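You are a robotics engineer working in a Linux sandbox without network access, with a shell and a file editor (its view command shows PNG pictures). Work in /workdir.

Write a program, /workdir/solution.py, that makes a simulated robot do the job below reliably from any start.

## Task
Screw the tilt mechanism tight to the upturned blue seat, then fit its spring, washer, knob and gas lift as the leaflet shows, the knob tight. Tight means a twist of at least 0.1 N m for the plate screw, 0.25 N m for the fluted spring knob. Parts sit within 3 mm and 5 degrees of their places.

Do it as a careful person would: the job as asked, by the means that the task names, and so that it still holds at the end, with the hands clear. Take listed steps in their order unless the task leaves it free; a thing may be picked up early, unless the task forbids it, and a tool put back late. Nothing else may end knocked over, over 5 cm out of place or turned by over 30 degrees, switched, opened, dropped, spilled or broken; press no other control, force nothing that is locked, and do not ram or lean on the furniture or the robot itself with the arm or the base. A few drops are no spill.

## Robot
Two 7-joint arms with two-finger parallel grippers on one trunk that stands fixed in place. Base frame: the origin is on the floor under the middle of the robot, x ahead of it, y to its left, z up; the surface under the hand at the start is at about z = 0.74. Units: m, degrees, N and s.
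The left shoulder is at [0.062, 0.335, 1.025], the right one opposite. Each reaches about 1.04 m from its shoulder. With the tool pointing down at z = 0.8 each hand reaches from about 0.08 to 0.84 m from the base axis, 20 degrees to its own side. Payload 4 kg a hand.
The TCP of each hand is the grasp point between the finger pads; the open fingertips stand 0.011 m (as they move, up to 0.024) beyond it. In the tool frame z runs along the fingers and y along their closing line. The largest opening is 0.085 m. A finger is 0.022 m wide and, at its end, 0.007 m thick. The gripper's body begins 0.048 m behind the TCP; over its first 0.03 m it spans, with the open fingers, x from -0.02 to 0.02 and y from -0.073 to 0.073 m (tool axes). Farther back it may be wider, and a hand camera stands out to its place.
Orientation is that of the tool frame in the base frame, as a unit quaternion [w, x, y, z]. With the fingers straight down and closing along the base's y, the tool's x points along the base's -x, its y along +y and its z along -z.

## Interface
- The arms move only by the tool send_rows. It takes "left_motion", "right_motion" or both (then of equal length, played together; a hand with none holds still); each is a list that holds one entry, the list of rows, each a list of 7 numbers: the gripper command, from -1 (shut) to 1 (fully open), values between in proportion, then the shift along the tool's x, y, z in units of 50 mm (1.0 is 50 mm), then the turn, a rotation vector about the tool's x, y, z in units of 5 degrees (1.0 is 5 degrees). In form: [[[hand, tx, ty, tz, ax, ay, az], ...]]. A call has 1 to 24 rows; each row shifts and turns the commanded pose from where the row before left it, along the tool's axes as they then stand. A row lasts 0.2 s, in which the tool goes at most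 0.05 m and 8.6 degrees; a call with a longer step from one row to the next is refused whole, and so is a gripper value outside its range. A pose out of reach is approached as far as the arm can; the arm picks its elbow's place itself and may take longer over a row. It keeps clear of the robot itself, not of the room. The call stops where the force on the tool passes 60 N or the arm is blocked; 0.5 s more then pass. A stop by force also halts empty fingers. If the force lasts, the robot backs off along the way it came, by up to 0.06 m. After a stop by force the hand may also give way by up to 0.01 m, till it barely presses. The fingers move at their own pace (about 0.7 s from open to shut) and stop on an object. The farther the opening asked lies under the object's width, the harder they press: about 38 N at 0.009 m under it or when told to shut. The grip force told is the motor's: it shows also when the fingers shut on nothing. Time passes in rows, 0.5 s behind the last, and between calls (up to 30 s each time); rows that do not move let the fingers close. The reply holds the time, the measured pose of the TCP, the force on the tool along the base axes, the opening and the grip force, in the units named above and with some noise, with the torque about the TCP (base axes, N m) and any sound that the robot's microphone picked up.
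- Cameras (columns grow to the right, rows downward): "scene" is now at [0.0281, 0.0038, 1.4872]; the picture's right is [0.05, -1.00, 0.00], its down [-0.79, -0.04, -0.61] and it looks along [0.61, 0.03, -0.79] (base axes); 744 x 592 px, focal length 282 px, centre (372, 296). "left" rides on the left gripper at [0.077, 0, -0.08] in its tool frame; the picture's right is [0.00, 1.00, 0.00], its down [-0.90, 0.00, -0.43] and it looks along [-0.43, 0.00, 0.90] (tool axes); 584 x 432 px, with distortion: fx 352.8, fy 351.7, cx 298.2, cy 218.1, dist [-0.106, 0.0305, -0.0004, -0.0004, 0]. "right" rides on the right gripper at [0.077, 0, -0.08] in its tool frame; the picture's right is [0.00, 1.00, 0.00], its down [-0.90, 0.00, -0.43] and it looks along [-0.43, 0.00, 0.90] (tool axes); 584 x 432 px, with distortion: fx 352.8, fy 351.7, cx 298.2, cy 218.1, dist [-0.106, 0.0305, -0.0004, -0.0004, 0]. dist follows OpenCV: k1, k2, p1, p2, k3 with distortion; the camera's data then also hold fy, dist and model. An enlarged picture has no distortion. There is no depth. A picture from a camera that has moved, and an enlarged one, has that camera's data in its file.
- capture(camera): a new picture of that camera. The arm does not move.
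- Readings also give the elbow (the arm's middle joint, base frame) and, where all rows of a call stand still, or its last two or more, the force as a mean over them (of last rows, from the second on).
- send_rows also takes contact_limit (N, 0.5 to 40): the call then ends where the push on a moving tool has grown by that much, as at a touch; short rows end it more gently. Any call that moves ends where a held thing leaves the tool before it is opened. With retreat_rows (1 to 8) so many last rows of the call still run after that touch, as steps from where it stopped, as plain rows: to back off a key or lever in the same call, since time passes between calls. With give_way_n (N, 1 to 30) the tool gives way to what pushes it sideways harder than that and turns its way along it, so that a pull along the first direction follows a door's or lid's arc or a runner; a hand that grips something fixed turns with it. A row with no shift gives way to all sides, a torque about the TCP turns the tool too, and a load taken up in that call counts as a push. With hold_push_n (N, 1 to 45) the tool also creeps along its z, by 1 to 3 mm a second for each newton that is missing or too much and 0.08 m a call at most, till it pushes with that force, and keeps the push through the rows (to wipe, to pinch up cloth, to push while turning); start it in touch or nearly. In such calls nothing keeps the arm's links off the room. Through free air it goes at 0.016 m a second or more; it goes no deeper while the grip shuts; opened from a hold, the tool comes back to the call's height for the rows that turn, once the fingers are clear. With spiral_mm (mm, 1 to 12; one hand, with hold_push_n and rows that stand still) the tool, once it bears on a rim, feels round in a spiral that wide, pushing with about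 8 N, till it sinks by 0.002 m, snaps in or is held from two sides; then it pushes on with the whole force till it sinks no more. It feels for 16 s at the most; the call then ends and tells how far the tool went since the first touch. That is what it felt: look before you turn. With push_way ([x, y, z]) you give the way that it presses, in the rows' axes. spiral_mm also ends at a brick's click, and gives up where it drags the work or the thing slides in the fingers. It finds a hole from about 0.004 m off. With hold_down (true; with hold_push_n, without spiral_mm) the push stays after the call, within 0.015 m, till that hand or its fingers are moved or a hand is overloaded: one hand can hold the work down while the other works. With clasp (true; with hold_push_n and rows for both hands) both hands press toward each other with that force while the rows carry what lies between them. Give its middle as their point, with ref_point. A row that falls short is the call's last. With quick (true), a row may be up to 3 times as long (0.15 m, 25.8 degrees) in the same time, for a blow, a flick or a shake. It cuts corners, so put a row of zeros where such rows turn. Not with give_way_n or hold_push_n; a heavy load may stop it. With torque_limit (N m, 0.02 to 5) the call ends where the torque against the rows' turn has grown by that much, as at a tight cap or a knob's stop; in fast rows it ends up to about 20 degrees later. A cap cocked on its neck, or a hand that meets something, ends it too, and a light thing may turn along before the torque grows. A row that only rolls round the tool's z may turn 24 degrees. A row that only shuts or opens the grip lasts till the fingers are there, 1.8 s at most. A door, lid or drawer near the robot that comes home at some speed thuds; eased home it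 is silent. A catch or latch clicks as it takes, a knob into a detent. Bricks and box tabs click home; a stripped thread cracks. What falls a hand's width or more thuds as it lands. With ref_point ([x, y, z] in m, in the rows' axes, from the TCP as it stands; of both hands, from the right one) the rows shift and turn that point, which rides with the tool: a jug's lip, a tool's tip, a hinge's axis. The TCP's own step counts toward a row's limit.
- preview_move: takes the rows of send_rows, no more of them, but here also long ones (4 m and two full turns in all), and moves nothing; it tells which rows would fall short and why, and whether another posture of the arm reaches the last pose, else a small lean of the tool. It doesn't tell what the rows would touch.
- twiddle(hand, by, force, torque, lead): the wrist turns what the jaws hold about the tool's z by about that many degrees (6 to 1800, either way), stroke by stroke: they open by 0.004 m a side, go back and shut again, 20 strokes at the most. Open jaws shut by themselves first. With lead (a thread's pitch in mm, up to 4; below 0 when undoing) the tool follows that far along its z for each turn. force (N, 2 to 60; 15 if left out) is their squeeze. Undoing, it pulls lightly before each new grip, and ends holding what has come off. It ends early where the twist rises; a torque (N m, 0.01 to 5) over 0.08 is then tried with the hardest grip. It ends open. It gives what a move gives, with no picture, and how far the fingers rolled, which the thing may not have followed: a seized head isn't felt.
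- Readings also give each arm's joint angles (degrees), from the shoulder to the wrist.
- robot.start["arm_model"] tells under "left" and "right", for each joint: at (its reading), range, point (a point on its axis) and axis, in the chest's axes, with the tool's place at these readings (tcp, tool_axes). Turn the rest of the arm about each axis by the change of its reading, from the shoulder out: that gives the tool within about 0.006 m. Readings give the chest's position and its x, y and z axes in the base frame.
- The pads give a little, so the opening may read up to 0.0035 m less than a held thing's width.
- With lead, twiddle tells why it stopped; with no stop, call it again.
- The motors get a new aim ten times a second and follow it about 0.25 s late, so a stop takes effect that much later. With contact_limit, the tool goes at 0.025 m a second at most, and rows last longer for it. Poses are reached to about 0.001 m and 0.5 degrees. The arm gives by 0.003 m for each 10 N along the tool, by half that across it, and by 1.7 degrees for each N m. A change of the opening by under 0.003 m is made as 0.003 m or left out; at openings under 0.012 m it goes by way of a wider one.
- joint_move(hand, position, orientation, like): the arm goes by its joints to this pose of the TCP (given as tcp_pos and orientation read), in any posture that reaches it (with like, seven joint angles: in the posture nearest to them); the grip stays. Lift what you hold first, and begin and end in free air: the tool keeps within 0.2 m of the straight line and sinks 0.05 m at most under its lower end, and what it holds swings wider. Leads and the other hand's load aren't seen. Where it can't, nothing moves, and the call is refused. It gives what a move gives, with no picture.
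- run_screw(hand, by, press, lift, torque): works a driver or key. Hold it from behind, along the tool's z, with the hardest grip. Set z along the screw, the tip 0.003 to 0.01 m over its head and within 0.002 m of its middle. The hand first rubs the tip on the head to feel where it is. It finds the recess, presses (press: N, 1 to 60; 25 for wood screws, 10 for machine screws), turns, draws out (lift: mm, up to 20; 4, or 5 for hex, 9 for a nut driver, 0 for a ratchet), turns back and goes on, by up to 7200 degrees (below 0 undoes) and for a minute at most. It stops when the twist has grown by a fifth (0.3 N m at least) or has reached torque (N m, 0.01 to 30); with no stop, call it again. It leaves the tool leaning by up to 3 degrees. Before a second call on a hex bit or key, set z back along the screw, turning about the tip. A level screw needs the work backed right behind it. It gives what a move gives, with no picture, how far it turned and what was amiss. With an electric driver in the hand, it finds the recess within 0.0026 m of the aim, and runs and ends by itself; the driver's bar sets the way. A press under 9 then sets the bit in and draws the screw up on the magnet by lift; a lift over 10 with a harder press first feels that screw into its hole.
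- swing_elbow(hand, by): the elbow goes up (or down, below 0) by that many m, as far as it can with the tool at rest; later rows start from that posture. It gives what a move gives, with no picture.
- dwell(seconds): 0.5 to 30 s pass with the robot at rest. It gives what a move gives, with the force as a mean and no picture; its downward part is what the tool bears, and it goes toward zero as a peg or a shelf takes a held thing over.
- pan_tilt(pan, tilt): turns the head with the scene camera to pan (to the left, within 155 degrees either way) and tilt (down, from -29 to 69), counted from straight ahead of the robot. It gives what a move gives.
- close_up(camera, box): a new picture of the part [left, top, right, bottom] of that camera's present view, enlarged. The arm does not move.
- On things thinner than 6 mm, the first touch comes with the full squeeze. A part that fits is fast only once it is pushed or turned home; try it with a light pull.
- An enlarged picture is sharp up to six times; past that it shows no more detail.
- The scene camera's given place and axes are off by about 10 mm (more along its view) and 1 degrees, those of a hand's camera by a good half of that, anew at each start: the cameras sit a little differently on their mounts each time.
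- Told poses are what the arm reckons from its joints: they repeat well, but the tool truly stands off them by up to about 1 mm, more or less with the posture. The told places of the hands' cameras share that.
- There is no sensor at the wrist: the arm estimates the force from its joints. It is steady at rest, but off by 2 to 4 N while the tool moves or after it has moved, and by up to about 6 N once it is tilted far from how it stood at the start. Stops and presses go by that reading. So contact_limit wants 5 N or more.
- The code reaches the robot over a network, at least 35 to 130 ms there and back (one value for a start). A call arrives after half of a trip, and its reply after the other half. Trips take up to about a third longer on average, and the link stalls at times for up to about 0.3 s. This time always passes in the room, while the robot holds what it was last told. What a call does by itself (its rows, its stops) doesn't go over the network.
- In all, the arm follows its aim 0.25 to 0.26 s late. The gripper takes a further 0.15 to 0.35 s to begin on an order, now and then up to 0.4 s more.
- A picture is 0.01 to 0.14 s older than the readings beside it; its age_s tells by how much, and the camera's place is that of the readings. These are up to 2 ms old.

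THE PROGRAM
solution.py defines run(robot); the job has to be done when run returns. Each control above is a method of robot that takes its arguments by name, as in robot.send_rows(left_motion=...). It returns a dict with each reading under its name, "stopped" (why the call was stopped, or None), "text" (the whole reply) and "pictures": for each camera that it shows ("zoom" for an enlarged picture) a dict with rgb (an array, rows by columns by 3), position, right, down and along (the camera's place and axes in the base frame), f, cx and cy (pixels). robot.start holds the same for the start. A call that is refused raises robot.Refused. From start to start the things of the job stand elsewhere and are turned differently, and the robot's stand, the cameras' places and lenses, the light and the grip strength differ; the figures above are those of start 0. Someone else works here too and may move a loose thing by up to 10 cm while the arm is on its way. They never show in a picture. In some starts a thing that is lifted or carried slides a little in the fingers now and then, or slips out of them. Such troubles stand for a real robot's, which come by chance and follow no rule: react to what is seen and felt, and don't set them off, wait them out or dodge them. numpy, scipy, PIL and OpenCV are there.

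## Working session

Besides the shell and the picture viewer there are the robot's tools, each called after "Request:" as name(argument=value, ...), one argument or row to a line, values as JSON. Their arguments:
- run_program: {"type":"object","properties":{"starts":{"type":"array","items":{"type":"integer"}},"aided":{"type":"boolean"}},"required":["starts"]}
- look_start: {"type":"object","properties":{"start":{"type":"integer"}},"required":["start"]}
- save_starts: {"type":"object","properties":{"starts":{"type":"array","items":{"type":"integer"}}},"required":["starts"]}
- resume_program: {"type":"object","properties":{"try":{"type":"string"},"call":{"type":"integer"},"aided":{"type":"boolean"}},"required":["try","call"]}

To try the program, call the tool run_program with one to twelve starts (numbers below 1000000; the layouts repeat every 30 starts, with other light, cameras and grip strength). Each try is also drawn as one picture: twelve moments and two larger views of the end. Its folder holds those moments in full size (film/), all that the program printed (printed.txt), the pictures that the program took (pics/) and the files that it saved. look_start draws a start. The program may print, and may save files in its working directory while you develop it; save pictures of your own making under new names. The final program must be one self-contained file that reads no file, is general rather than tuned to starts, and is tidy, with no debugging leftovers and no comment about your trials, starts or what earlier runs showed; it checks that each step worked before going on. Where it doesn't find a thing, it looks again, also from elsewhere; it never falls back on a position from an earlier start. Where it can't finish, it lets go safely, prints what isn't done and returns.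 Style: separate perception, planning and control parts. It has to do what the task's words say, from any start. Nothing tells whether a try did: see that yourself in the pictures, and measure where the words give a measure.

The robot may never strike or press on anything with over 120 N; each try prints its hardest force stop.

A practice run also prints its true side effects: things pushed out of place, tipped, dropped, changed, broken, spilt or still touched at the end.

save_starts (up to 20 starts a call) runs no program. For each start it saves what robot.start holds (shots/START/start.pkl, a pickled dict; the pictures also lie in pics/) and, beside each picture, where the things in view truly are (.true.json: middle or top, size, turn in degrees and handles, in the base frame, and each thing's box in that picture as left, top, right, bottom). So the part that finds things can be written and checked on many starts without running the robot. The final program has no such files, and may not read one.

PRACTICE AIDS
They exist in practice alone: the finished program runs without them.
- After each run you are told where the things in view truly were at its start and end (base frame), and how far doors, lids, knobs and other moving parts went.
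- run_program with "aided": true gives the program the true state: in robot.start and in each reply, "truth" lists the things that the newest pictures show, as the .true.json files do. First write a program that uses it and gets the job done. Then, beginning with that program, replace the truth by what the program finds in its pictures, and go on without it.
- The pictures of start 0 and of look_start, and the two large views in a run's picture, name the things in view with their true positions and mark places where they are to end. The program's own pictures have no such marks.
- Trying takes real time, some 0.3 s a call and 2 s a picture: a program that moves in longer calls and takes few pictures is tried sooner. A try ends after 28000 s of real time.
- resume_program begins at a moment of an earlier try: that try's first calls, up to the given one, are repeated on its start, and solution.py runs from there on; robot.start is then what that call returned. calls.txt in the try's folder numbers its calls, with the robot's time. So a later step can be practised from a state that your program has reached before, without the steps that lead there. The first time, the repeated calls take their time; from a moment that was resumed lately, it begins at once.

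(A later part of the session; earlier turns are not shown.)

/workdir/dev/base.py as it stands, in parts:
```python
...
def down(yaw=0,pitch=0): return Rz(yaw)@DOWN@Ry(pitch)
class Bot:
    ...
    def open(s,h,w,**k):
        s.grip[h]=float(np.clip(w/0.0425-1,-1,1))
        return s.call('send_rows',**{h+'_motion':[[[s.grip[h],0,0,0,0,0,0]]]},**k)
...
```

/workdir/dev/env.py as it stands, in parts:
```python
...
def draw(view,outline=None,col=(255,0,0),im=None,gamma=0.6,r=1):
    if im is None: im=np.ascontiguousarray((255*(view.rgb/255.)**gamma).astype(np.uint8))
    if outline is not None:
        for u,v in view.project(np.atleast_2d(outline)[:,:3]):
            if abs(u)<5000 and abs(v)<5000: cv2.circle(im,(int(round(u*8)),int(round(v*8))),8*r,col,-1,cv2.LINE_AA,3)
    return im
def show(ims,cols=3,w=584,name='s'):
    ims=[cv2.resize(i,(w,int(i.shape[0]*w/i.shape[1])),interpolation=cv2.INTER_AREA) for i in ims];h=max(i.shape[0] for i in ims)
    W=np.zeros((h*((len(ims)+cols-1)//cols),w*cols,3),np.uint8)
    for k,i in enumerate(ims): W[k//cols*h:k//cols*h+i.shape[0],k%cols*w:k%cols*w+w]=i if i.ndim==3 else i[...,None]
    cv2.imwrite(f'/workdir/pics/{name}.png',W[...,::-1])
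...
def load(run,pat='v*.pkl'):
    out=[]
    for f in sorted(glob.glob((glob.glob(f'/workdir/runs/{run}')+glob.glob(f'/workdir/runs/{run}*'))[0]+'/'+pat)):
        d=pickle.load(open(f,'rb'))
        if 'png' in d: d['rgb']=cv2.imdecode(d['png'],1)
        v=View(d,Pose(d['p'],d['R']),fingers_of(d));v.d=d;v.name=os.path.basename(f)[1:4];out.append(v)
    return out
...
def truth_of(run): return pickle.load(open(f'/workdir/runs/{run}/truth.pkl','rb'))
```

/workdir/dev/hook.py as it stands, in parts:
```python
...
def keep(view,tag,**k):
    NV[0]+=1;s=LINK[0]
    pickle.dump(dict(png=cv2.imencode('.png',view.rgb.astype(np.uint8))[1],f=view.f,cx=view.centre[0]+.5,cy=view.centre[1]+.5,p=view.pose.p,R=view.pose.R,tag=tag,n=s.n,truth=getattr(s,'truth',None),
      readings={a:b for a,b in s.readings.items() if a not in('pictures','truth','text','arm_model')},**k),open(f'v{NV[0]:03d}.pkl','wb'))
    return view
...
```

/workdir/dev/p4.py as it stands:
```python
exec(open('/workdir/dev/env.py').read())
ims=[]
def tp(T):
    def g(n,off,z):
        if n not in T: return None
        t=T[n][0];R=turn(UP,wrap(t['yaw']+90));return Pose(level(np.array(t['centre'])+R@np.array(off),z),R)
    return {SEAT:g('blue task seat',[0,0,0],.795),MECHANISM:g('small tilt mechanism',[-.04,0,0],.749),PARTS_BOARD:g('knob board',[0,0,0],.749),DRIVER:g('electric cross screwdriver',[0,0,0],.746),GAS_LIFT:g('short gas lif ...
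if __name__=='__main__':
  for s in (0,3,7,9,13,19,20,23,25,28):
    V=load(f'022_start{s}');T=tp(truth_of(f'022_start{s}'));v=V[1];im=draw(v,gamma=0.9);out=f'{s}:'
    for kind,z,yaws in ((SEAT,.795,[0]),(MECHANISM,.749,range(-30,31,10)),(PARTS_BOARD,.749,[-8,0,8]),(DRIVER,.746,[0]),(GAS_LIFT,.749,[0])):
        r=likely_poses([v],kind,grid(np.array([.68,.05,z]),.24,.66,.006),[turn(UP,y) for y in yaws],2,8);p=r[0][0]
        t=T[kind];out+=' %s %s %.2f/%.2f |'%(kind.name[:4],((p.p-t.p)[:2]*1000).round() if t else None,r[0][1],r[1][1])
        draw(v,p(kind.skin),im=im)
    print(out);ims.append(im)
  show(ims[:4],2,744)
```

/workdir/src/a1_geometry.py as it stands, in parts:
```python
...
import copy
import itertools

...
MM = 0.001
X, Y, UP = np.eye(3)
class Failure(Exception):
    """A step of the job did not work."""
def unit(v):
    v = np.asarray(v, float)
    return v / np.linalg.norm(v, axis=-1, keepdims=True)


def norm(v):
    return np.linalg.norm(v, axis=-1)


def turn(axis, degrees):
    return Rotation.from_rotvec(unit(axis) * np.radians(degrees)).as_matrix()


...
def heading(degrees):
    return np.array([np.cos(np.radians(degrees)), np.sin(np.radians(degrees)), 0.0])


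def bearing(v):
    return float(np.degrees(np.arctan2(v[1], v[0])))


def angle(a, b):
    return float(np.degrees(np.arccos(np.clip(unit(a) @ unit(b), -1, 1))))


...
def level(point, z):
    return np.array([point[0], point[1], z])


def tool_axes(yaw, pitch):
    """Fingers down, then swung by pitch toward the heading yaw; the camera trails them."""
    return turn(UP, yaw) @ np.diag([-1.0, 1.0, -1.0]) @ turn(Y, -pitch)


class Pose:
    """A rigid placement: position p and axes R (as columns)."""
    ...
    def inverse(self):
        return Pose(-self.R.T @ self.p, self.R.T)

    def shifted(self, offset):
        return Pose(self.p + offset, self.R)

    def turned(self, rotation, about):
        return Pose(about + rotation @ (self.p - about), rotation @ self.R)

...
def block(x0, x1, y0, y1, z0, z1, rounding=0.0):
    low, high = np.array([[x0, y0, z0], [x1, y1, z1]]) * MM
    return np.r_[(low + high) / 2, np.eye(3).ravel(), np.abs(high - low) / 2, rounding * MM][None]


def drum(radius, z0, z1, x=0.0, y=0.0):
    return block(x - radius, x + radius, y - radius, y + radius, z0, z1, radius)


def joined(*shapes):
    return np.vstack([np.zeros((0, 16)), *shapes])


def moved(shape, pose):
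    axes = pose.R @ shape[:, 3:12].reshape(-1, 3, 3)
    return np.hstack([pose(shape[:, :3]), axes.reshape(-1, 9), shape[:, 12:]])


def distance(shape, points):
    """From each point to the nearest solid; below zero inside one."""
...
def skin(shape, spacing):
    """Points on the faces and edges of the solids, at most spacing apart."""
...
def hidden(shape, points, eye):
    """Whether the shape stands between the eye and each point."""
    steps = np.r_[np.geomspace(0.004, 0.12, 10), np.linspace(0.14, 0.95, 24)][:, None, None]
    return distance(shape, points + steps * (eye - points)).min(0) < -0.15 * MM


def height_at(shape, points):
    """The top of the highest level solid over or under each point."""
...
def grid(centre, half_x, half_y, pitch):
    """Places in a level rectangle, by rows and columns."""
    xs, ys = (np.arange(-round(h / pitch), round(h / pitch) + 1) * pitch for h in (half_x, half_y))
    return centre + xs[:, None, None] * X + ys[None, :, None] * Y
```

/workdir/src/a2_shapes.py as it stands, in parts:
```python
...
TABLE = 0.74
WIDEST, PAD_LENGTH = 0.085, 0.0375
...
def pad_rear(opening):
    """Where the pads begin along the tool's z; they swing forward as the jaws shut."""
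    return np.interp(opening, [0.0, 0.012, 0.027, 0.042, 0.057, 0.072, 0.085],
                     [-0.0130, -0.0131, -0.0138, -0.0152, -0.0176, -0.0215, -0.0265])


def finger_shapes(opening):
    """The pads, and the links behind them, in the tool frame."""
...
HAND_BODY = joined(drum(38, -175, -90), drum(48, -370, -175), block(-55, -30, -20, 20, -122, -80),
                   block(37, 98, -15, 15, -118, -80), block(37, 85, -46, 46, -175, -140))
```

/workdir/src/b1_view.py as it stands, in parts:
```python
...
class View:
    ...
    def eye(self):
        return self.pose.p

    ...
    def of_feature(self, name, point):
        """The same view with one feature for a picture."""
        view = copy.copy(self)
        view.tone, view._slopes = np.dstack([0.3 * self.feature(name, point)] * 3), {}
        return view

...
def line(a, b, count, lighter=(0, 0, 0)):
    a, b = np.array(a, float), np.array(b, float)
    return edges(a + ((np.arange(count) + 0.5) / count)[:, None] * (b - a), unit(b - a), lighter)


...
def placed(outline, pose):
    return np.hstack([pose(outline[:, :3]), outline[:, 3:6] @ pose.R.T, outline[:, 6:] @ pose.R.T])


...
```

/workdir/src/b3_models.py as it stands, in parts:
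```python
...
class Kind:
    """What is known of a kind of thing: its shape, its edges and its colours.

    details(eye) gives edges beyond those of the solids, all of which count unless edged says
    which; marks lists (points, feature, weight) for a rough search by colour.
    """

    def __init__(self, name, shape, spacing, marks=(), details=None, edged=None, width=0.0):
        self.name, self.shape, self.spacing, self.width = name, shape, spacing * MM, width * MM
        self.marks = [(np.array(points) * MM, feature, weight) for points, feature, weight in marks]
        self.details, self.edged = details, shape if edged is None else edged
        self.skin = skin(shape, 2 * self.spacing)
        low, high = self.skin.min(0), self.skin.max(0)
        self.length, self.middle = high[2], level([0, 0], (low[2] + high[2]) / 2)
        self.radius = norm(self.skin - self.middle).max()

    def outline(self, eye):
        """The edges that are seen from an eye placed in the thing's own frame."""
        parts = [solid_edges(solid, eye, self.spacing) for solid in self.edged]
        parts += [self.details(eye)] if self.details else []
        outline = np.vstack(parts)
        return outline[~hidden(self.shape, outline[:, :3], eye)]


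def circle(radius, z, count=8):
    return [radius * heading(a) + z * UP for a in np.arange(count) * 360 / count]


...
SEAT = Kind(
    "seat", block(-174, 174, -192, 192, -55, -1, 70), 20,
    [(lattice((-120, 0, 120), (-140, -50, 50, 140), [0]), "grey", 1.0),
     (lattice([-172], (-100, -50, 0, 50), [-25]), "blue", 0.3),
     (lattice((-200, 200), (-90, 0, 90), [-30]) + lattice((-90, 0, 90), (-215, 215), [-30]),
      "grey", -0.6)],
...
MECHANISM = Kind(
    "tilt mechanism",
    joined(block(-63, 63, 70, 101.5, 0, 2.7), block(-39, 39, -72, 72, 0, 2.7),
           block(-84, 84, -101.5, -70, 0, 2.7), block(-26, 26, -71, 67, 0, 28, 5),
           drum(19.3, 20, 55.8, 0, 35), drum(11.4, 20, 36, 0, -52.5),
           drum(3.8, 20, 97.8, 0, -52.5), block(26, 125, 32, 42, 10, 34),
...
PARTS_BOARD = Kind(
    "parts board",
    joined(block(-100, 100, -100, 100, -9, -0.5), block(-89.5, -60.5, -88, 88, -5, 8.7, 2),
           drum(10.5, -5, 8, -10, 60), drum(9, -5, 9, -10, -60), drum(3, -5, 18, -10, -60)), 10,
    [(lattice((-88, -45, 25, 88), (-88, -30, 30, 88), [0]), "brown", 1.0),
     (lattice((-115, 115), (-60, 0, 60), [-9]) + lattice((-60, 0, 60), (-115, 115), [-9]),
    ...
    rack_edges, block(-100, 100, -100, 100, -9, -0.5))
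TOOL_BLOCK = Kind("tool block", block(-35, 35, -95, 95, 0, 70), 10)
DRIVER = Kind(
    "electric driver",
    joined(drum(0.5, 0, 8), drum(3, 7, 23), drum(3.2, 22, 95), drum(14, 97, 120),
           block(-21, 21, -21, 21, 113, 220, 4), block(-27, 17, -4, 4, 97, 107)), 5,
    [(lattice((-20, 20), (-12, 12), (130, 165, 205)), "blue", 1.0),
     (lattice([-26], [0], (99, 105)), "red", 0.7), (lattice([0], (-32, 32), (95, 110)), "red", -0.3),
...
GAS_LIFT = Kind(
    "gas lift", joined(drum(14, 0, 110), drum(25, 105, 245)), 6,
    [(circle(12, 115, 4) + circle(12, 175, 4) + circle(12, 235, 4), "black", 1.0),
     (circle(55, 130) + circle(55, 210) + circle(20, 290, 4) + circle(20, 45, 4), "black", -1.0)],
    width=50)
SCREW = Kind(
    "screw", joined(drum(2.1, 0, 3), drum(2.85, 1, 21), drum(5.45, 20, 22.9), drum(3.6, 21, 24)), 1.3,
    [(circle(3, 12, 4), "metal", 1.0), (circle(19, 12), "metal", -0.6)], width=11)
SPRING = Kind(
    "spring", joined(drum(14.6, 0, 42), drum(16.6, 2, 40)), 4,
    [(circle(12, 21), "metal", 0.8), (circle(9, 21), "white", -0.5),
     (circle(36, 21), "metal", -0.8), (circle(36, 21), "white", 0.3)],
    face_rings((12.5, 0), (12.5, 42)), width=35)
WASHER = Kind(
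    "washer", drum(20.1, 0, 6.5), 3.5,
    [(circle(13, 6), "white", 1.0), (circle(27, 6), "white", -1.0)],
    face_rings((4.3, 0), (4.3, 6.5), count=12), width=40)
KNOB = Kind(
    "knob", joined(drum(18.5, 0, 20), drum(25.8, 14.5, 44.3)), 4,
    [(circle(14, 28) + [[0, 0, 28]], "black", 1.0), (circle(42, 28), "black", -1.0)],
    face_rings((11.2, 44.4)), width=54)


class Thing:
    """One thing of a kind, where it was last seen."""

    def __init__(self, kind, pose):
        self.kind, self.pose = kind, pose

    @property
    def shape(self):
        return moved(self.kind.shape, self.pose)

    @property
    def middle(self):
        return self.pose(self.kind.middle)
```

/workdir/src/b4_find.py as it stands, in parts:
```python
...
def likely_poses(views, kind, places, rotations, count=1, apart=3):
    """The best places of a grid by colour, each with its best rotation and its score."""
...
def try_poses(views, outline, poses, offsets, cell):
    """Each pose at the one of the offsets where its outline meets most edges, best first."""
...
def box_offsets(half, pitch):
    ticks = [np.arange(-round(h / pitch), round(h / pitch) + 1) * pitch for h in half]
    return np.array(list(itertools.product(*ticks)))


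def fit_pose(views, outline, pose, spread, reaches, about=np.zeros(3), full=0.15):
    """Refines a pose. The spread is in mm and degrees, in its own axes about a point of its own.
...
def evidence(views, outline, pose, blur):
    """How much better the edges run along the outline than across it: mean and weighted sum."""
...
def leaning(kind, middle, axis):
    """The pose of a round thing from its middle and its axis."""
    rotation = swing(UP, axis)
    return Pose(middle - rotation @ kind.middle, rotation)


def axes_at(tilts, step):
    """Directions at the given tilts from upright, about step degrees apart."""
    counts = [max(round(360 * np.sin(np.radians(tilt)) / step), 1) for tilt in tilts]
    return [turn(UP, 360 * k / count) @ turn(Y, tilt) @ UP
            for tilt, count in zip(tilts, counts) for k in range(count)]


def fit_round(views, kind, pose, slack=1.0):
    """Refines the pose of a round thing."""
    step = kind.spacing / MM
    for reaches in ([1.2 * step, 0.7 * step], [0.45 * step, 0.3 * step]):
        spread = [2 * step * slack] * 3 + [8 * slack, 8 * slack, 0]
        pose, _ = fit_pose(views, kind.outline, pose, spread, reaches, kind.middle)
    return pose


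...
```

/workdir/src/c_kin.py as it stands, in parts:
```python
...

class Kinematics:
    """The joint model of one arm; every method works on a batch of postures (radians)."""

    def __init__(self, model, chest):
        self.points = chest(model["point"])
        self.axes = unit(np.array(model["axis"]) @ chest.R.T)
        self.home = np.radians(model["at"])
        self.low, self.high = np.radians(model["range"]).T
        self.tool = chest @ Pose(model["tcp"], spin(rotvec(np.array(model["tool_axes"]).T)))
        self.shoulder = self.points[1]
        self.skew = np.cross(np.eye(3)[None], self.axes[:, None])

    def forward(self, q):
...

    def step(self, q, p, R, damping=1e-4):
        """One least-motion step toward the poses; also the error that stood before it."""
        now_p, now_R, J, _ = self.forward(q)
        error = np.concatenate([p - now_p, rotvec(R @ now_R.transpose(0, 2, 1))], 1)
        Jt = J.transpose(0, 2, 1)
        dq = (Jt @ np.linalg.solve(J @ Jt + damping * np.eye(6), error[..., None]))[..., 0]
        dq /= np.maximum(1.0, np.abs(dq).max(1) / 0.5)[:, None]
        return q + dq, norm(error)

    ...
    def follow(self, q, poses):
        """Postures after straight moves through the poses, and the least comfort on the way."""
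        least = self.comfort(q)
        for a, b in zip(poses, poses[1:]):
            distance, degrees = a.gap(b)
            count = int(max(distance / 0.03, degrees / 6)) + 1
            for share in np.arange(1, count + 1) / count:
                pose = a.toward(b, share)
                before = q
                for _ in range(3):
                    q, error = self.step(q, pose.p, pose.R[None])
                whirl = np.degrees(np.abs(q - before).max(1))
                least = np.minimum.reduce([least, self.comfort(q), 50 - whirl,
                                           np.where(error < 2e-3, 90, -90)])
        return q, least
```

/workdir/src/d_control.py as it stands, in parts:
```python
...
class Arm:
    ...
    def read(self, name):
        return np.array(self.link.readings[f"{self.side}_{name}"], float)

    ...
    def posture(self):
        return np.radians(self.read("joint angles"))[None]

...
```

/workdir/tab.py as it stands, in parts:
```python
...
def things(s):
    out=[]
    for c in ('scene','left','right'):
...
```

View /workdir/pics/s.png

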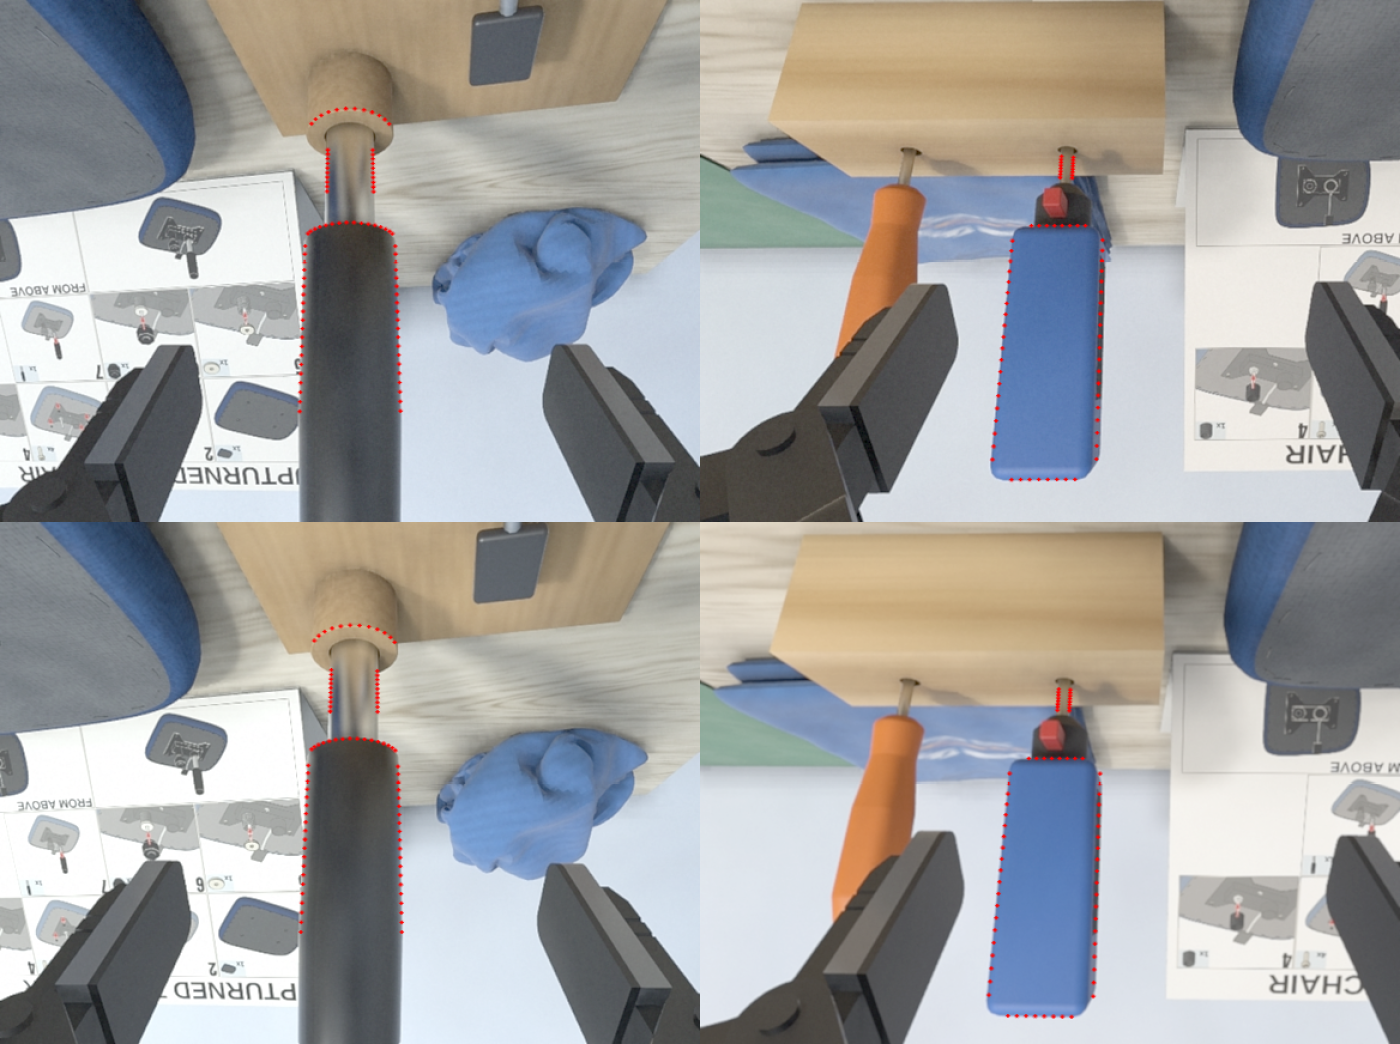

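```bash
cd /workdir && python3 - <<'E'
s=open('src/b3_models.py').read()
s=s.replace('''    def __init__(self, name, shape, spacing, marks=(), details=None, edged=None, width=0.0):
        self.name, self.shape, self.spacing, self.width = name, shape, spacing * MM, width * MM
''','''    def __init__(self, name, shape, spacing, marks=(), details=None, edged=None, width=0.0,
                 tilts=(0,), mask=None):
        self.name, self.shape, self.spacing, self.width = name, shape, spacing * MM, width * MM
        self.tilts, self.mask = tilts, mask
''')
s=s.replace('''which; marks lists (points, feature, weight) for a rough search by colour.
''','''which; marks lists (points, feature, weight) for a rough search by colour. A round thing may
    rest at any of the tilts, and mask names a feature that gives its silhouette.
''')
s=s.replace('block(-174, 174, -192, 192, -55, -1, 70)','block(-174, 174, -192, 192, -55, -0.3, 100)')
s=s.replace('''TOOL_BLOCK = Kind("tool block", block(-35, 35, -95, 95, 0, 70), 10)
''','')
s=s.replace('block(-21, 21, -21, 21, 113, 220, 4)','block(-17, 17, -21, 21, 112, 221, 5)')
s=s.replace('joined(drum(14, 0, 110), drum(25, 105, 245))','joined(drum(13.2, 0, 110), drum(24.5, 107.5, 245))')
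s=s.replace('''(circle(19, 12), "metal", -0.6)], width=11)''','''(circle(19, 12), "metal", -0.6)],
    width=11, tilts=(0, 17, 35, 52, 67, 82, 97, 112, 180), mask="metal")''')
s=s.replace('width=35)','width=35, tilts=(0, 18, 36, 54, 72, 90))').replace('width=40)','width=40, tilts=(0, 14, 28, 45, 65))').replace('width=54)','width=54, tilts=(0, 18, 54, 72, 90, 108, 162, 180))')
s=s.replace('''

class Thing:''','''
# What stands round the things that are looked for, each in that thing's frame.
SURROUNDINGS = {
    SEAT: joined(block(210, 420, -220, 220, -55, 215), block(240, 500, -600, 600, -55, 70)),
    MECHANISM: block(-95, 235, -115, 115, -9, -0.5),
    GAS_LIFT: drum(26, 0, 40),
    DRIVER: joined(block(-37, 37, -140, 54, -6, 64), drum(18, 64, 192, 0, -86))}


class Thing:''')
open('src/b3_models.py','w').write(s)

s=open('src/b4_find.py').read()
i=s.index('def fit_round')
s=s[:i]+'''def above(kind, height):
    """The outline of a thing that stands in a holder of that height."""
    def outline(eye):
        whole = kind.outline(eye)
        return whole[whole[:, 2] > height]
    return outline


def find_level(views, kind, guess, half, yaw, outline=None):
    """The pose of a thing that stands level near the guess, and its evidence."""
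    outline, pose, cell = outline or kind.outline, guess, 2 * MM
    if kind is not SEAT:
        rotations = [turn(UP, a) @ guess.R for a in np.linspace(-yaw, yaw, 2 * (yaw // 5) + 1)]
        pose = likely_poses(views, kind, grid(guess.p, half, half, 2 * cell), rotations)[0][0]
        half, yaw = 0.024, min(yaw, 8)
    step = np.degrees(1.5 * cell / norm(kind.skin[:, :2]).max())
    angles = np.linspace(-yaw, yaw, 2 * round(yaw / step) + 1)
    poses = [pose.turned(turn(UP, a), pose.p) for a in angles]
    pose = try_poses(views, outline, poses, box_offsets([half, half, 0], cell), cell)[0]
    for reaches in ([4, 2.5], [1.5, 1]):
        pose, _ = fit_pose(views, outline, pose, [5, 5, 1, 0, 0, min(yaw, 3)], reaches)
    pose = Pose(level(pose.p, guess.p[2]), turn(UP, pose.yaw))
    return pose, evidence(views, outline, pose, 1.0 * MM)[0]


def settle(views, masks, kind, poses, spread, about):
    """Fits each of the poses and returns the best one with its evidence."""
    step = kind.spacing / MM
    results = []
    for pose in poses:
        for pictures, reaches in ((masks, [1.2, 0.7]), (masks, [0.45]), (views, [0.5, 0.4, 0.27])):
            pose, _ = fit_pose(pictures, kind.outline, pose, spread, step * np.array(reaches), about)
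        fine = evidence(views, kind.outline, pose, 0.12 * kind.spacing)
        coarse = evidence(masks, kind.outline, pose, 0.27 * kind.spacing)
        results.append((fine[1] + coarse[1], (fine[0] + coarse[0]) / 2, pose))
    _, merit, pose = max(results, key=lambda result: result[0])
    return pose, merit


def distinct(poses, count, degrees):
    chosen = []
    for pose in poses:
        if len(chosen) < count and all(angle(pose.axis, other.axis) > degrees for other in chosen):
            chosen.append(pose)
    return chosen


def find_round(views, kind, middle, half, axes=None):
    """The best pose of a round thing with its middle near a point, and its evidence."""
    masks = [view.of_feature(kind.mask, middle) for view in views] if kind.mask else views
    poses = [leaning(kind, middle, axis) for axis in axes or axes_at(kind.tilts, 15)]
    cell = min(0.8 * kind.spacing, 2 * MM)
    poses = try_poses(masks, kind.outline, poses, box_offsets(half, cell), cell)
    spread = [2 * kind.spacing / MM] * 3 + [8, 8, 0]
    return settle(views, masks, kind, distinct(poses, 6, 14), spread, kind.middle)


def find_held(view, kind, pose, pivot):
    """The pose of a held thing that may have slid or swung; its y is the jaws' closing line."""
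    cell = min(0.8 * kind.spacing, 1.5 * MM)
    step = np.degrees(2 * cell / kind.length)
    poses = [pose.turned(turn(pose.R[:, 1], a), pose(pivot)) for a in np.arange(-5, 6) * step]
    offsets = box_offsets([4 * cell, 0, 4 * cell], cell) @ pose.R.T
    results = []
    for start, doubt in [(pose, 0.0)] + [(other, 0.08) for other in distinct(
            try_poses([view], kind.outline, poses, offsets, cell), 3, 1.5 * step)]:
        fitted = start
        for reaches in ([1.5, 1.0], [0.6, 0.4]):
            fitted, _ = fit_pose([view], kind.outline, fitted, [0.7, 0.3, 0.7, 1, 1.5, 0],
                                 cell / MM * np.array(reaches), pivot)
        results.append((fitted, evidence([view], kind.outline, fitted, 0.2 * cell)[0] - doubt))
    return max(results, key=lambda result: result[1])
'''
open('src/b4_find.py','w').write(s)

s=open('src/c_kin.py').read()
s=s.replace('''        self.skew = np.cross(np.eye(3)[None], self.axes[:, None])
''','''        self.hand_length = norm(self.tool.p - self.points[5])
        self.skew = np.cross(np.eye(3)[None], self.axes[:, None])

    def stretch(self, pose):
        """How far the wrist is from the shoulder with the tool at the pose."""
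        return norm(pose.p - self.hand_length * pose.axis - self.shoulder)
''')
s=s.replace('def step(self, q, p, R, damping=1e-4):','def step(self, q, p, R, damping=1e-4, freedom=1.0):')
s=s.replace('Jt = J.transpose(0, 2, 1)','Jt = (J * freedom).transpose(0, 2, 1)')
s=s.replace('q, error = self.step(q, pose.p, pose.R[None])','q, error = self.step(q, pose.p, pose.R[None], freedom=JOINT_FREEDOM)')
s=s.replace('class Kinematics:','''JOINT_FREEDOM = np.array([1, 1, 0.15, 1, 1, 1, 1])


class Kinematics:''')
open('src/c1_kin.py','w').write(s)
import os;os.remove('src/c_kin.py')
s=open('src/a1_geometry.py').read().replace('import itertools','import functools\nimport itertools');open('src/a1_geometry.py','w').write(s)
E
cat > src/c2_world.py <<'E'


class World:
    """The things that have been found, and what stands round them."""

    def __init__(self):
        self.things = []
        self.fixtures = block(250, 1400, -1200, 1200, 0, TABLE / MM)

    def add(self, kind, pose):
        self.things.append(Thing(kind, pose))
        return self.things[-1]

    def surround(self, thing):
        self.fixtures = joined(self.fixtures, moved(SURROUNDINGS[thing.kind], thing.pose))

    def all(self, kind):
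        return [thing for thing in self.things if thing.kind is kind]

    def obstacles(self, *ignored):
        return joined(self.fixtures, *(t.shape for t in self.things if t not in ignored))

    def ground(self, points):
        """The height of whatever a small thing would rest on."""
        firm = (SEAT, MECHANISM, PARTS_BOARD)
        return height_at(self.obstacles(*(t for t in self.things if t.kind not in firm)), points)

    def free_spots(self, thing, count=3):
        """Level places round the parts board with nothing near them, the roomiest first."""
        board = self.all(PARTS_BOARD)[0].pose
        spots = board(grid(np.array([0.015, -0.07, 0]), 0.075, 0.15, 0.015).reshape(-1, 3))
        spots[:, 2] = self.ground(spots)
        rim = spots[:, None] + np.array(circle(thing.kind.radius + 0.02, 0, 12))
        spots = spots[np.ptp(self.ground(rim), axis=1) < MM]
        space = sum(np.minimum(distance(self.obstacles(thing), spots + height * UP), height)
                    for height in (0.03, 0.06, 0.1))
        chosen = []
        for spot in spots[np.argsort(0.05 * norm(spots - board.p) - space)]:
            if len(chosen) < count and all(norm(spot - other) > 0.05 for other in chosen):
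                chosen.append(spot)
        return chosen


@functools.cache
def hand_cloud(opening):
    """Points on the hand in the tool frame, each with the gap that it should keep."""
    pads, links = finger_shapes(opening)
    parts = [(pads, 4, 0.0), (links, 8, 2.0), (HAND_BODY[1:2], 25, 10.0),
             (np.delete(HAND_BODY, 1, 0), 14, 6.0)]
    return np.vstack([np.insert(skin(shape, spacing * MM), 3, gap * MM, 1)
                      for shape, spacing, gap in parts])


def laden_cloud(opening, kind=None, held=None):
    """The hand's points together with those of what it holds."""
    cloud = hand_cloud(round(opening, 3))
    return cloud if kind is None else np.vstack([cloud, np.insert(held(kind.skin), 3, 0, 1)])


def room(obstacles, cloud, pose):
    """The gap that a cloud has to spare at the pose, up to 30 mm."""
    points = pose(cloud[:, :3])
    extent = np.einsum("nij,nj->ni", np.abs(obstacles[:, 3:12].reshape(-1, 3, 3)),
                       obstacles[:, 12:15]) + 0.04
    near = ((obstacles[:, :3] + extent > points.min(0))
            & (obstacles[:, :3] - extent < points.max(0))).all(1)
    return min(float((distance(obstacles[near], points) - cloud[:, 3]).min()), 0.03)


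def between(poses, spacing, degrees):
    """Poses along straight moves through the given ones, those included."""
    result = poses[:1]
    for a, b in zip(poses, poses[1:]):
        count = int((np.array(a.gap(b)) / (spacing, degrees)).max()) + 1
        result = result + [a.toward(b, (k + 1) / count) for k in range(count)]
    return result


def twist(a, b):
    """The turn about the vertical that brings the axes of a nearest to those of b."""
    change = b.R @ a.R.T
    return bearing([change[0, 0] + change[1, 1], change[1, 0] - change[0, 1]])


def sweep(points, a, b, degrees):
    """Poses along the points that go from a's axes to b's by that turn about the vertical."""
    lengths = np.r_[0, np.cumsum(norm(np.diff(points, axis=0)) + 1e-6)]
    corners = lengths / lengths[-1]
    shares = np.unique(np.r_[corners, np.linspace(0, 1, int(abs(degrees) / 40) + 2)].round(4))
    unturned = Pose(b.p, turn(UP, -degrees) @ b.R)
    return [Pose([np.interp(share, corners, coordinate) for coordinate in np.transpose(points)],
                 turn(UP, share * degrees) @ a.toward(unturned, share).R) for share in shares]


def routes(obstacles, cloud, start, goal, clearance=0.01):
    """Ways from start to goal that rise, cross at the lowest clear height and come down."""
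    short = twist(start, goal)
    for degrees in [short] + [short - 360 * np.sign(short)] * int(abs(short) > 60):
        lowest = max(start.p[2], goal.p[2])
        for z, back in itertools.product(lowest + np.arange(0, 0.4, 0.025), (None, 0.0, 0.035)):
            points = [level(start.p, z), level(goal.p, z)]
            if back is not None:
                x = min(start.p[0], goal.p[0]) - back
                points[1:1] = [np.array([x, pose.p[1], z]) for pose in (start, goal)]
            crossing = sweep(points, start, goal, degrees)
            if all(room(obstacles, cloud, pose) >= clearance for pose in between(crossing, 0.02, 8)):
                yield crossing + [goal]
                break


class Reach:
    """What one arm can do."""

    ENOUGH = 7.0

    def __init__(self, kinematics):
        self.kinematics = kinematics

    def strain(self, pose):
        """Nought where the arm reaches easily, 1 at the ends of its range."""
        stretch = self.kinematics.stretch(pose)
        return max((stretch - 0.62) / 0.1, (0.36 - stretch) / 0.1, 0.0)

    def follows(self, posture, poses):
        return self.kinematics.follow(posture, poses)[1][0] > self.ENOUGH

    def posture_for(self, poses, near=None):
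        """A posture at the first pose from which the arm can go through them all, or None."""
        if max(self.strain(pose) for pose in poses) > 1:
            return None
        postures = self.kinematics.postures(poses[0])
        postures = postures[self.kinematics.comfort(postures) > self.ENOUGH]
        if len(postures) == 0:
            return None
        comfort = self.kinematics.follow(postures, poses)[1]
        change = 0 if near is None else np.degrees(np.abs(postures - near).max(1))
        best = np.argmax(np.minimum(comfort, 25) - change / 40 - 100 * (comfort <= self.ENOUGH))
        return postures[best] if comfort[best] > self.ENOUGH else None

    def toward(self, point):
        return bearing(point - self.kinematics.shoulder)

    def transit(self, pose):
        """The same axes high over everything, where the arm may change its posture."""
        wrist = self.kinematics.shoulder + 0.42 * heading(self.toward(pose.p))
        return Pose(level(wrist + self.kinematics.hand_length * pose.axis, 1.11), pose.R)

    def stands(self, obstacles, cloud, mount, point, least, offsets, pitches=(-25, -10, -40, 5)):
        """Tool poses from which the camera sees the point, at offsets (sideways, back) in m."""
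        options = itertools.product(enumerate(pitches), (0, 30, -30, 60, -60, 100, -100, 180),
                                    (0.0, 0.03, 0.06, 0.1))
        for (_, pitch), yaw, more in sorted(
                options, key=lambda o: o[0][0] * 0.6 + abs(o[1]) / 50 + o[2] / 0.035):
            yaw += self.toward(point) + 180 * (pitches[0] < 0)
            axes = tool_axes(yaw, pitch)
            middle = Pose(point - axes @ mount(UP * (least + more)), axes)
            poses = [middle.shifted(side * axes[:, 1] + back * heading(yaw)) for side, back in offsets]
            eyes = [(pose @ mount).p for pose in poses]
            if (max(self.strain(pose) for pose in poses) < 1
                    and all(room(obstacles, cloud, pose) > 0.012 for pose in between(poses, 0.03, 9))
                    and not any(hidden(obstacles, point[None] + 0.008 * UP, eye)[0] for eye in eyes)
                    and self.posture_for(poses) is not None):
                return poses
        raise Failure("there is no place to look from")
E
cat > src/c3_grips.py <<'E'


# ---- Grips, and how to take a round thing from one pose to another ----

class Grip:
    """A way to hold a thing: the tool's pose in its frame, and the point that the pads pinch."""

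    def __init__(self, pivot, axes, inset, width, aside=0.0, play=10.0, cost=0.0):
        self.pivot, self.cost = np.array(pivot, float) * MM, cost
        self.width, self.opening = width * MM, min((width + play) * MM, WIDEST)
        pinch = np.array([aside * MM, 0, pad_rear(self.width) + PAD_LENGTH - inset * MM])
        self.tool = Pose(self.pivot - axes @ pinch, axes)


def fitting_grips(kind):
    """Grips that leave the foot free to go into a hole or over the stud."""
    pitches = (0, 15, -15, 25, -25, 35, -35, 45, -45, 52, -52, 60, -60)
    if kind is SCREW:
        return [Grip([0, 0, 21.6], tool_axes(0, pitch), 3.2, 11, aside, play, cost + 0.1 * bool(aside))
                for pitch in pitches for aside in (0, 7, -7) for play, cost in ((10, 0), (5, 0.5))]
    height, inset = {SPRING: (31, 10), WASHER: (3.5, 2.6), KNOB: (30, 11)}[kind]
    return [Grip([0, 0, height], tool_axes(0, pitch), inset, kind.width / MM, aside, 14, abs(aside) / 20)
            for pitch in pitches for aside in ((0, 7, -7) if kind is WASHER else (0,))]


def loose_grips(kind):
    """Grips that serve to lay a thing down somewhere else."""
    pitches = [sign * pitch for pitch in (45, 70, 90, 110, 135) for sign in (1, -1)]
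    if kind is not SCREW:
        return [Grip(kind.middle / MM + (kind is KNOB) * 8 * UP, tool_axes(0, pitch),
                     2.6 if kind is WASHER else 8, kind.width / MM, 0, 14) for pitch in pitches]
    sideways = [Grip([0, 0, height], tool_axes(0, pitch), inset, width, aside, play, cost)
                for height, inset, width in ((21.6, 3.2, 11), (11, 2.2, 6)) for pitch in pitches
                for aside in (0, 7, -7) for play, cost in ((10, 0), (5, 0.5))]
    lengthwise = [Grip([0, 0, 12], turn(Y, flip) @ turn(X, 90) @ tool_axes(0, 0), 2.2, 24, aside, 9, 1.5)
                  for flip in (0, 180) for aside in (0, 7.5, -7.5)]
    return sideways + lengthwise


def turned_round(pose, step=15):
    """A round thing's pose at all turns about its axis, starting with its y level."""
    side = np.cross(UP, pose.axis) if 3 < pose.tilt < 177 else np.cross(pose.axis, X)
    side = unit(side)
    axes = np.column_stack([np.cross(side, pose.axis), side, pose.axis])
    return [Pose(pose.p, axes @ turn(UP, a)) for a in range(0, 360, step)]


def alike(thing):
    """The poses that a round thing may be taken to have; some are the same either way up."""
    poses = [thing.pose]
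    if thing.kind in (SPRING, WASHER):
        poses.append(thing.pose.turned(turn(thing.pose.R[:, 0], 180), thing.middle))
    return poses


def hand_poses(reach, obstacles, grip, poses, count):
    """The best few (cost, tool pose) for a grip on a thing at any of the poses."""
    options = []
    for pose in poses:
        tool = pose @ grip.tool
        lean, roll = angle(tool.axis, -UP), abs(90 - angle(tool.R[:, 1], UP))
        if lean < 63 and roll < 35 and reach.strain(tool) < 1:
            options.append(((lean / 45) ** 2 + (roll / 15) ** 2 + reach.strain(tool) ** 2, tool))
    cloud, found = laden_cloud(grip.opening), []
    for cost, tool in sorted(options, key=lambda option: option[0]):
        spare = room(obstacles, cloud, tool)
        if spare > 0 and all(room(obstacles, cloud, tool.shifted(z * UP)) > 0 for z in (0.012, 0.035)):
            found.append((cost + 1.0 / (1 + spare / MM), tool))
            if len(found) == count:
                break
    return found


class Transfer:
    """A planned move of a thing: the grip, and the tool's poses to take it and to leave it."""

    def __init__(self, thing, grip, take, leave, cost):
        self.thing, self.grip, self.take, self.leave, self.cost = thing, grip, take, leave, cost
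        self.path = []


def plan_transfer(reach, world, things, grips, goals, rise=0.0):
    """The cheapest way for an arm to take one of the things to one of the goals, or None.

    rise is how far over the goal the thing has to arrive.
    """
    goals = [pose for goal in goals for pose in turned_round(goal)]
    leaves, options = {}, []
    for thing in things:
        obstacles = world.obstacles(thing)
        poses = [pose for start in alike(thing) for pose in turned_round(start)]
        for grip in grips:
            takes = hand_poses(reach, obstacles, grip, poses, 6)
            if takes and grip not in leaves:
                leaves[grip] = hand_poses(reach, obstacles, grip, goals, 8)
            options += [Transfer(thing, grip, take, leave,
                                 grip.cost + first + second + abs(twist(take, leave)) / 250)
                        for first, take in takes for second, leave in leaves[grip]]
    options.sort(key=lambda option: option.cost)
    for option in options[:60]:
        take, leave, kind = option.take, option.leave, option.thing.kind
        cloud = laden_cloud(option.grip.width, kind, option.grip.tool.inverse())
        for route in routes(world.obstacles(option.thing), cloud, take, leave.shifted(rise * UP)):
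            option.path = [take, *route, leave]
            if reach.posture_for([take.shifted(0.04 * UP), *option.path]) is not None:
                return option
    return None


def resting_poses(reach, world, thing):
    """Poses at free spots from which a thing is easily taken up again."""
    kind, poses = thing.kind, []
    for spot in world.free_spots(thing):
        if kind is not SCREW and thing.pose.tilt < 120:
            poses.append(Pose(spot))
            continue
        for yaw in (0, 40, -40):
            axis = turn(UP, reach.toward(spot) + 180 + yaw) @ turn(Y, 81 if kind is SCREW else 90) @ UP
            pose = leaning(kind, spot, axis)
            poses.append(pose.shifted((spot[2] + MM - pose(kind.skin)[:, 2].min()) * UP))
    return poses
E
cat > dev/world.py <<'E'
exec(open('/workdir/dev/p4.py').read().split("if __name__")[0])
ST=pickle.load(open('/workdir/shots/0/start.pkl','rb'))
CH=Pose(ST['chest position'],np.array(ST['chest axes']).T)
RE={s:Reach(Kinematics(ST['arm_model'][s],CH)) for s in('left','right')}
def make_world(s):
    T0=truth_of(f'022_start{s}');T=tp(T0);w=World()
    for k,p in T.items():
        t=w.add(k,p)
        if k in SURROUNDINGS: w.surround(t)
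    w.all(MECHANISM)[0].pose=T[SEAT]
    f=f'/workdir/dev/cache_{s}.pkl'
    if not os.path.exists(f):
        V=load(f'022_start{s}');out=[]
        for kind,name in((SCREW,'plate screw'),(SPRING,'tilt spring'),(WASHER,'spring washer'),(KNOB,'fluted spring knob')):
            S=[v for v in V if v.d['tag']==name]
            for k,t in enumerate(T0[name]):
                c=np.array(t['centre']);p,q=find_round(S[2*k:2*k+2],kind,c+[.002,-.002,.001],[.006]*3,axes_at([t['tilt']],12) if kind is SCREW else None)
                if kind is not SCREW: print(s,name,((p(kind.middle)-c)*1000).round(1),round(p.tilt),t['tilt'],round(q,2))
                out.append((kind.name,leaning(kind,c,p.axis).p,leaning(kind,c,p.axis).R))
        pickle.dump(out,open(f,'wb'))
    K={k.name:k for k in(SCREW,SPRING,WASHER,KNOB)}
    for n,p,R in pickle.load(open(f,'rb')): w.add(K[n],Pose(p,R))
    return w
E
cat > dev/q0.py <<'E'
exec(open('/workdir/dev/world.py').read())
print(RE['left'].kinematics.hand_length,len(hand_cloud(0.02)))
for s in (0,3,7,9,13,19,20,23,25,28): make_world(s)
E
time python3 dev/q0.py | paste - - -
```

```text
0.30950008077543384 1926	0 tilt spring [  2.6   0.  -14. ] 5 0 0.78	0 spring washer [  0.6   0.1 -14.5] 1 0 0.84
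0 fluted spring knob [ 0.8 -0.3  1.3] 160 0 0.51	3 tilt spring [ 0.8  0.5 -0.1] 4 0 0.78	3 spring washer [-1.   0.5 -0.8] 2 0 0.85
3 fluted spring knob [-1.   0.  -1.9] 89 90 0.73	7 tilt spring [ 5.6 -3.6 -2.5] 5 0 0.76	7 spring washer [ 4.  -3.8 -4.9] 2 0 0.85
7 fluted spring knob [ 7.6 -3.8 -3.9] 11 0 0.67	9 tilt spring [ 1.7  0.2 -4.4] 7 0 0.76	9 spring washer [-0.7  0.5 -0.8] 0 0 0.85
9 fluted spring knob [ 2.2  0.2 -0.5] 9 0 0.67	13 tilt spring [  0.2  -0.6 -11. ] 22 20 0.68	13 spring washer [-0.8 -0.1 -0.6] 1 0 0.84
13 fluted spring knob [ 3.1  0.1 -0.8] 11 0 0.67	19 tilt spring [ 1.4  0.4 -0.3] 3 0 0.76	19 spring washer [ 0.  -0.1 -0.7] 0 0 0.85
19 fluted spring knob [ 3.2  0.7 -0.7] 10 0 0.66	20 tilt spring [ 1.   0.2 -0.1] 3 0 0.76	20 spring washer [-0.2 -0.7 -0.8] 0 0 0.85
20 fluted spring knob [ 2.8 -0.1 -1.1] 10 0 0.65	23 tilt spring [1.6 0.7 0.4] 3 0 0.77	23 spring washer [ 0.2  0.4 -1.3] 1 0 0.85
23 fluted spring knob [-0.3  0.9 -1.1] 0 0 0.66	25 tilt spring [ 1.1 -0.2  0.6] 4 0 0.78	25 spring washer [-0.5 -0.2  0. ] 1 0 0.85
25 fluted spring knob [ 3.1 -0.6  0.8] 11 0 0.68	28 tilt spring [-1.7  0.6 -0.7] 90 90 0.64	28 spring washer [-1.8  0.4 -1.4] 0 0 0.86
28 fluted spring knob [ 1.8 -0.1 -1. ] 11 0 0.66		
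real	0m41.041s
user	0m39.034s
sys	0m1.502s
```

```bash
cd /workdir && cat > dev/p7.py <<'E'
exec(open('/workdir/dev/env.py').read())
ims=[]
for s,kind,name in((19,KNOB,'fluted spring knob'),(3,KNOB,'fluted spring knob'),(9,SPRING,'tilt spring'),(13,SPRING,'tilt spring'),(28,SPRING,'tilt spring'),(25,KNOB,'fluted spring knob')):
    V=load(f'022_start{s}');t=truth_of(f'022_start{s}')[name][0];S=[v for v in V if v.d['tag']==name];c=np.array(t['centre'])
    p,q=find_round(S,kind,c,[.002]*3,axes_at([t['tilt']],10))
    if t['tilt']==0: p,_=fit_pose(S,kind.outline,leaning(kind,c,UP),[2,2,.5,0,0,0],[3,2,1])
    print(s,((p(kind.middle)-c)*1000).round(1),p.tilt)
    for v in S: ims.append(draw(v,placed(kind.outline(p.inverse()(v.eye)),p),gamma=.55)[50:390,110:470].copy())
show(ims,4,400)
E
python3 dev/p7.py
```

```text
19 [-0.3  0.7  0. ] 3.1945284701301985e-06
3 [-1.   0.  -1.9] 89.02553232507366
9 [-0.3  0.5 -0.3] 1.571963993965638e-05
13 [  1.   -0.8 -10.5] 22.294087233245897
28 [-1.7  0.6 -0.5] 89.98242666759312
25 [-0.7  0.1  0.2] 0.0
```

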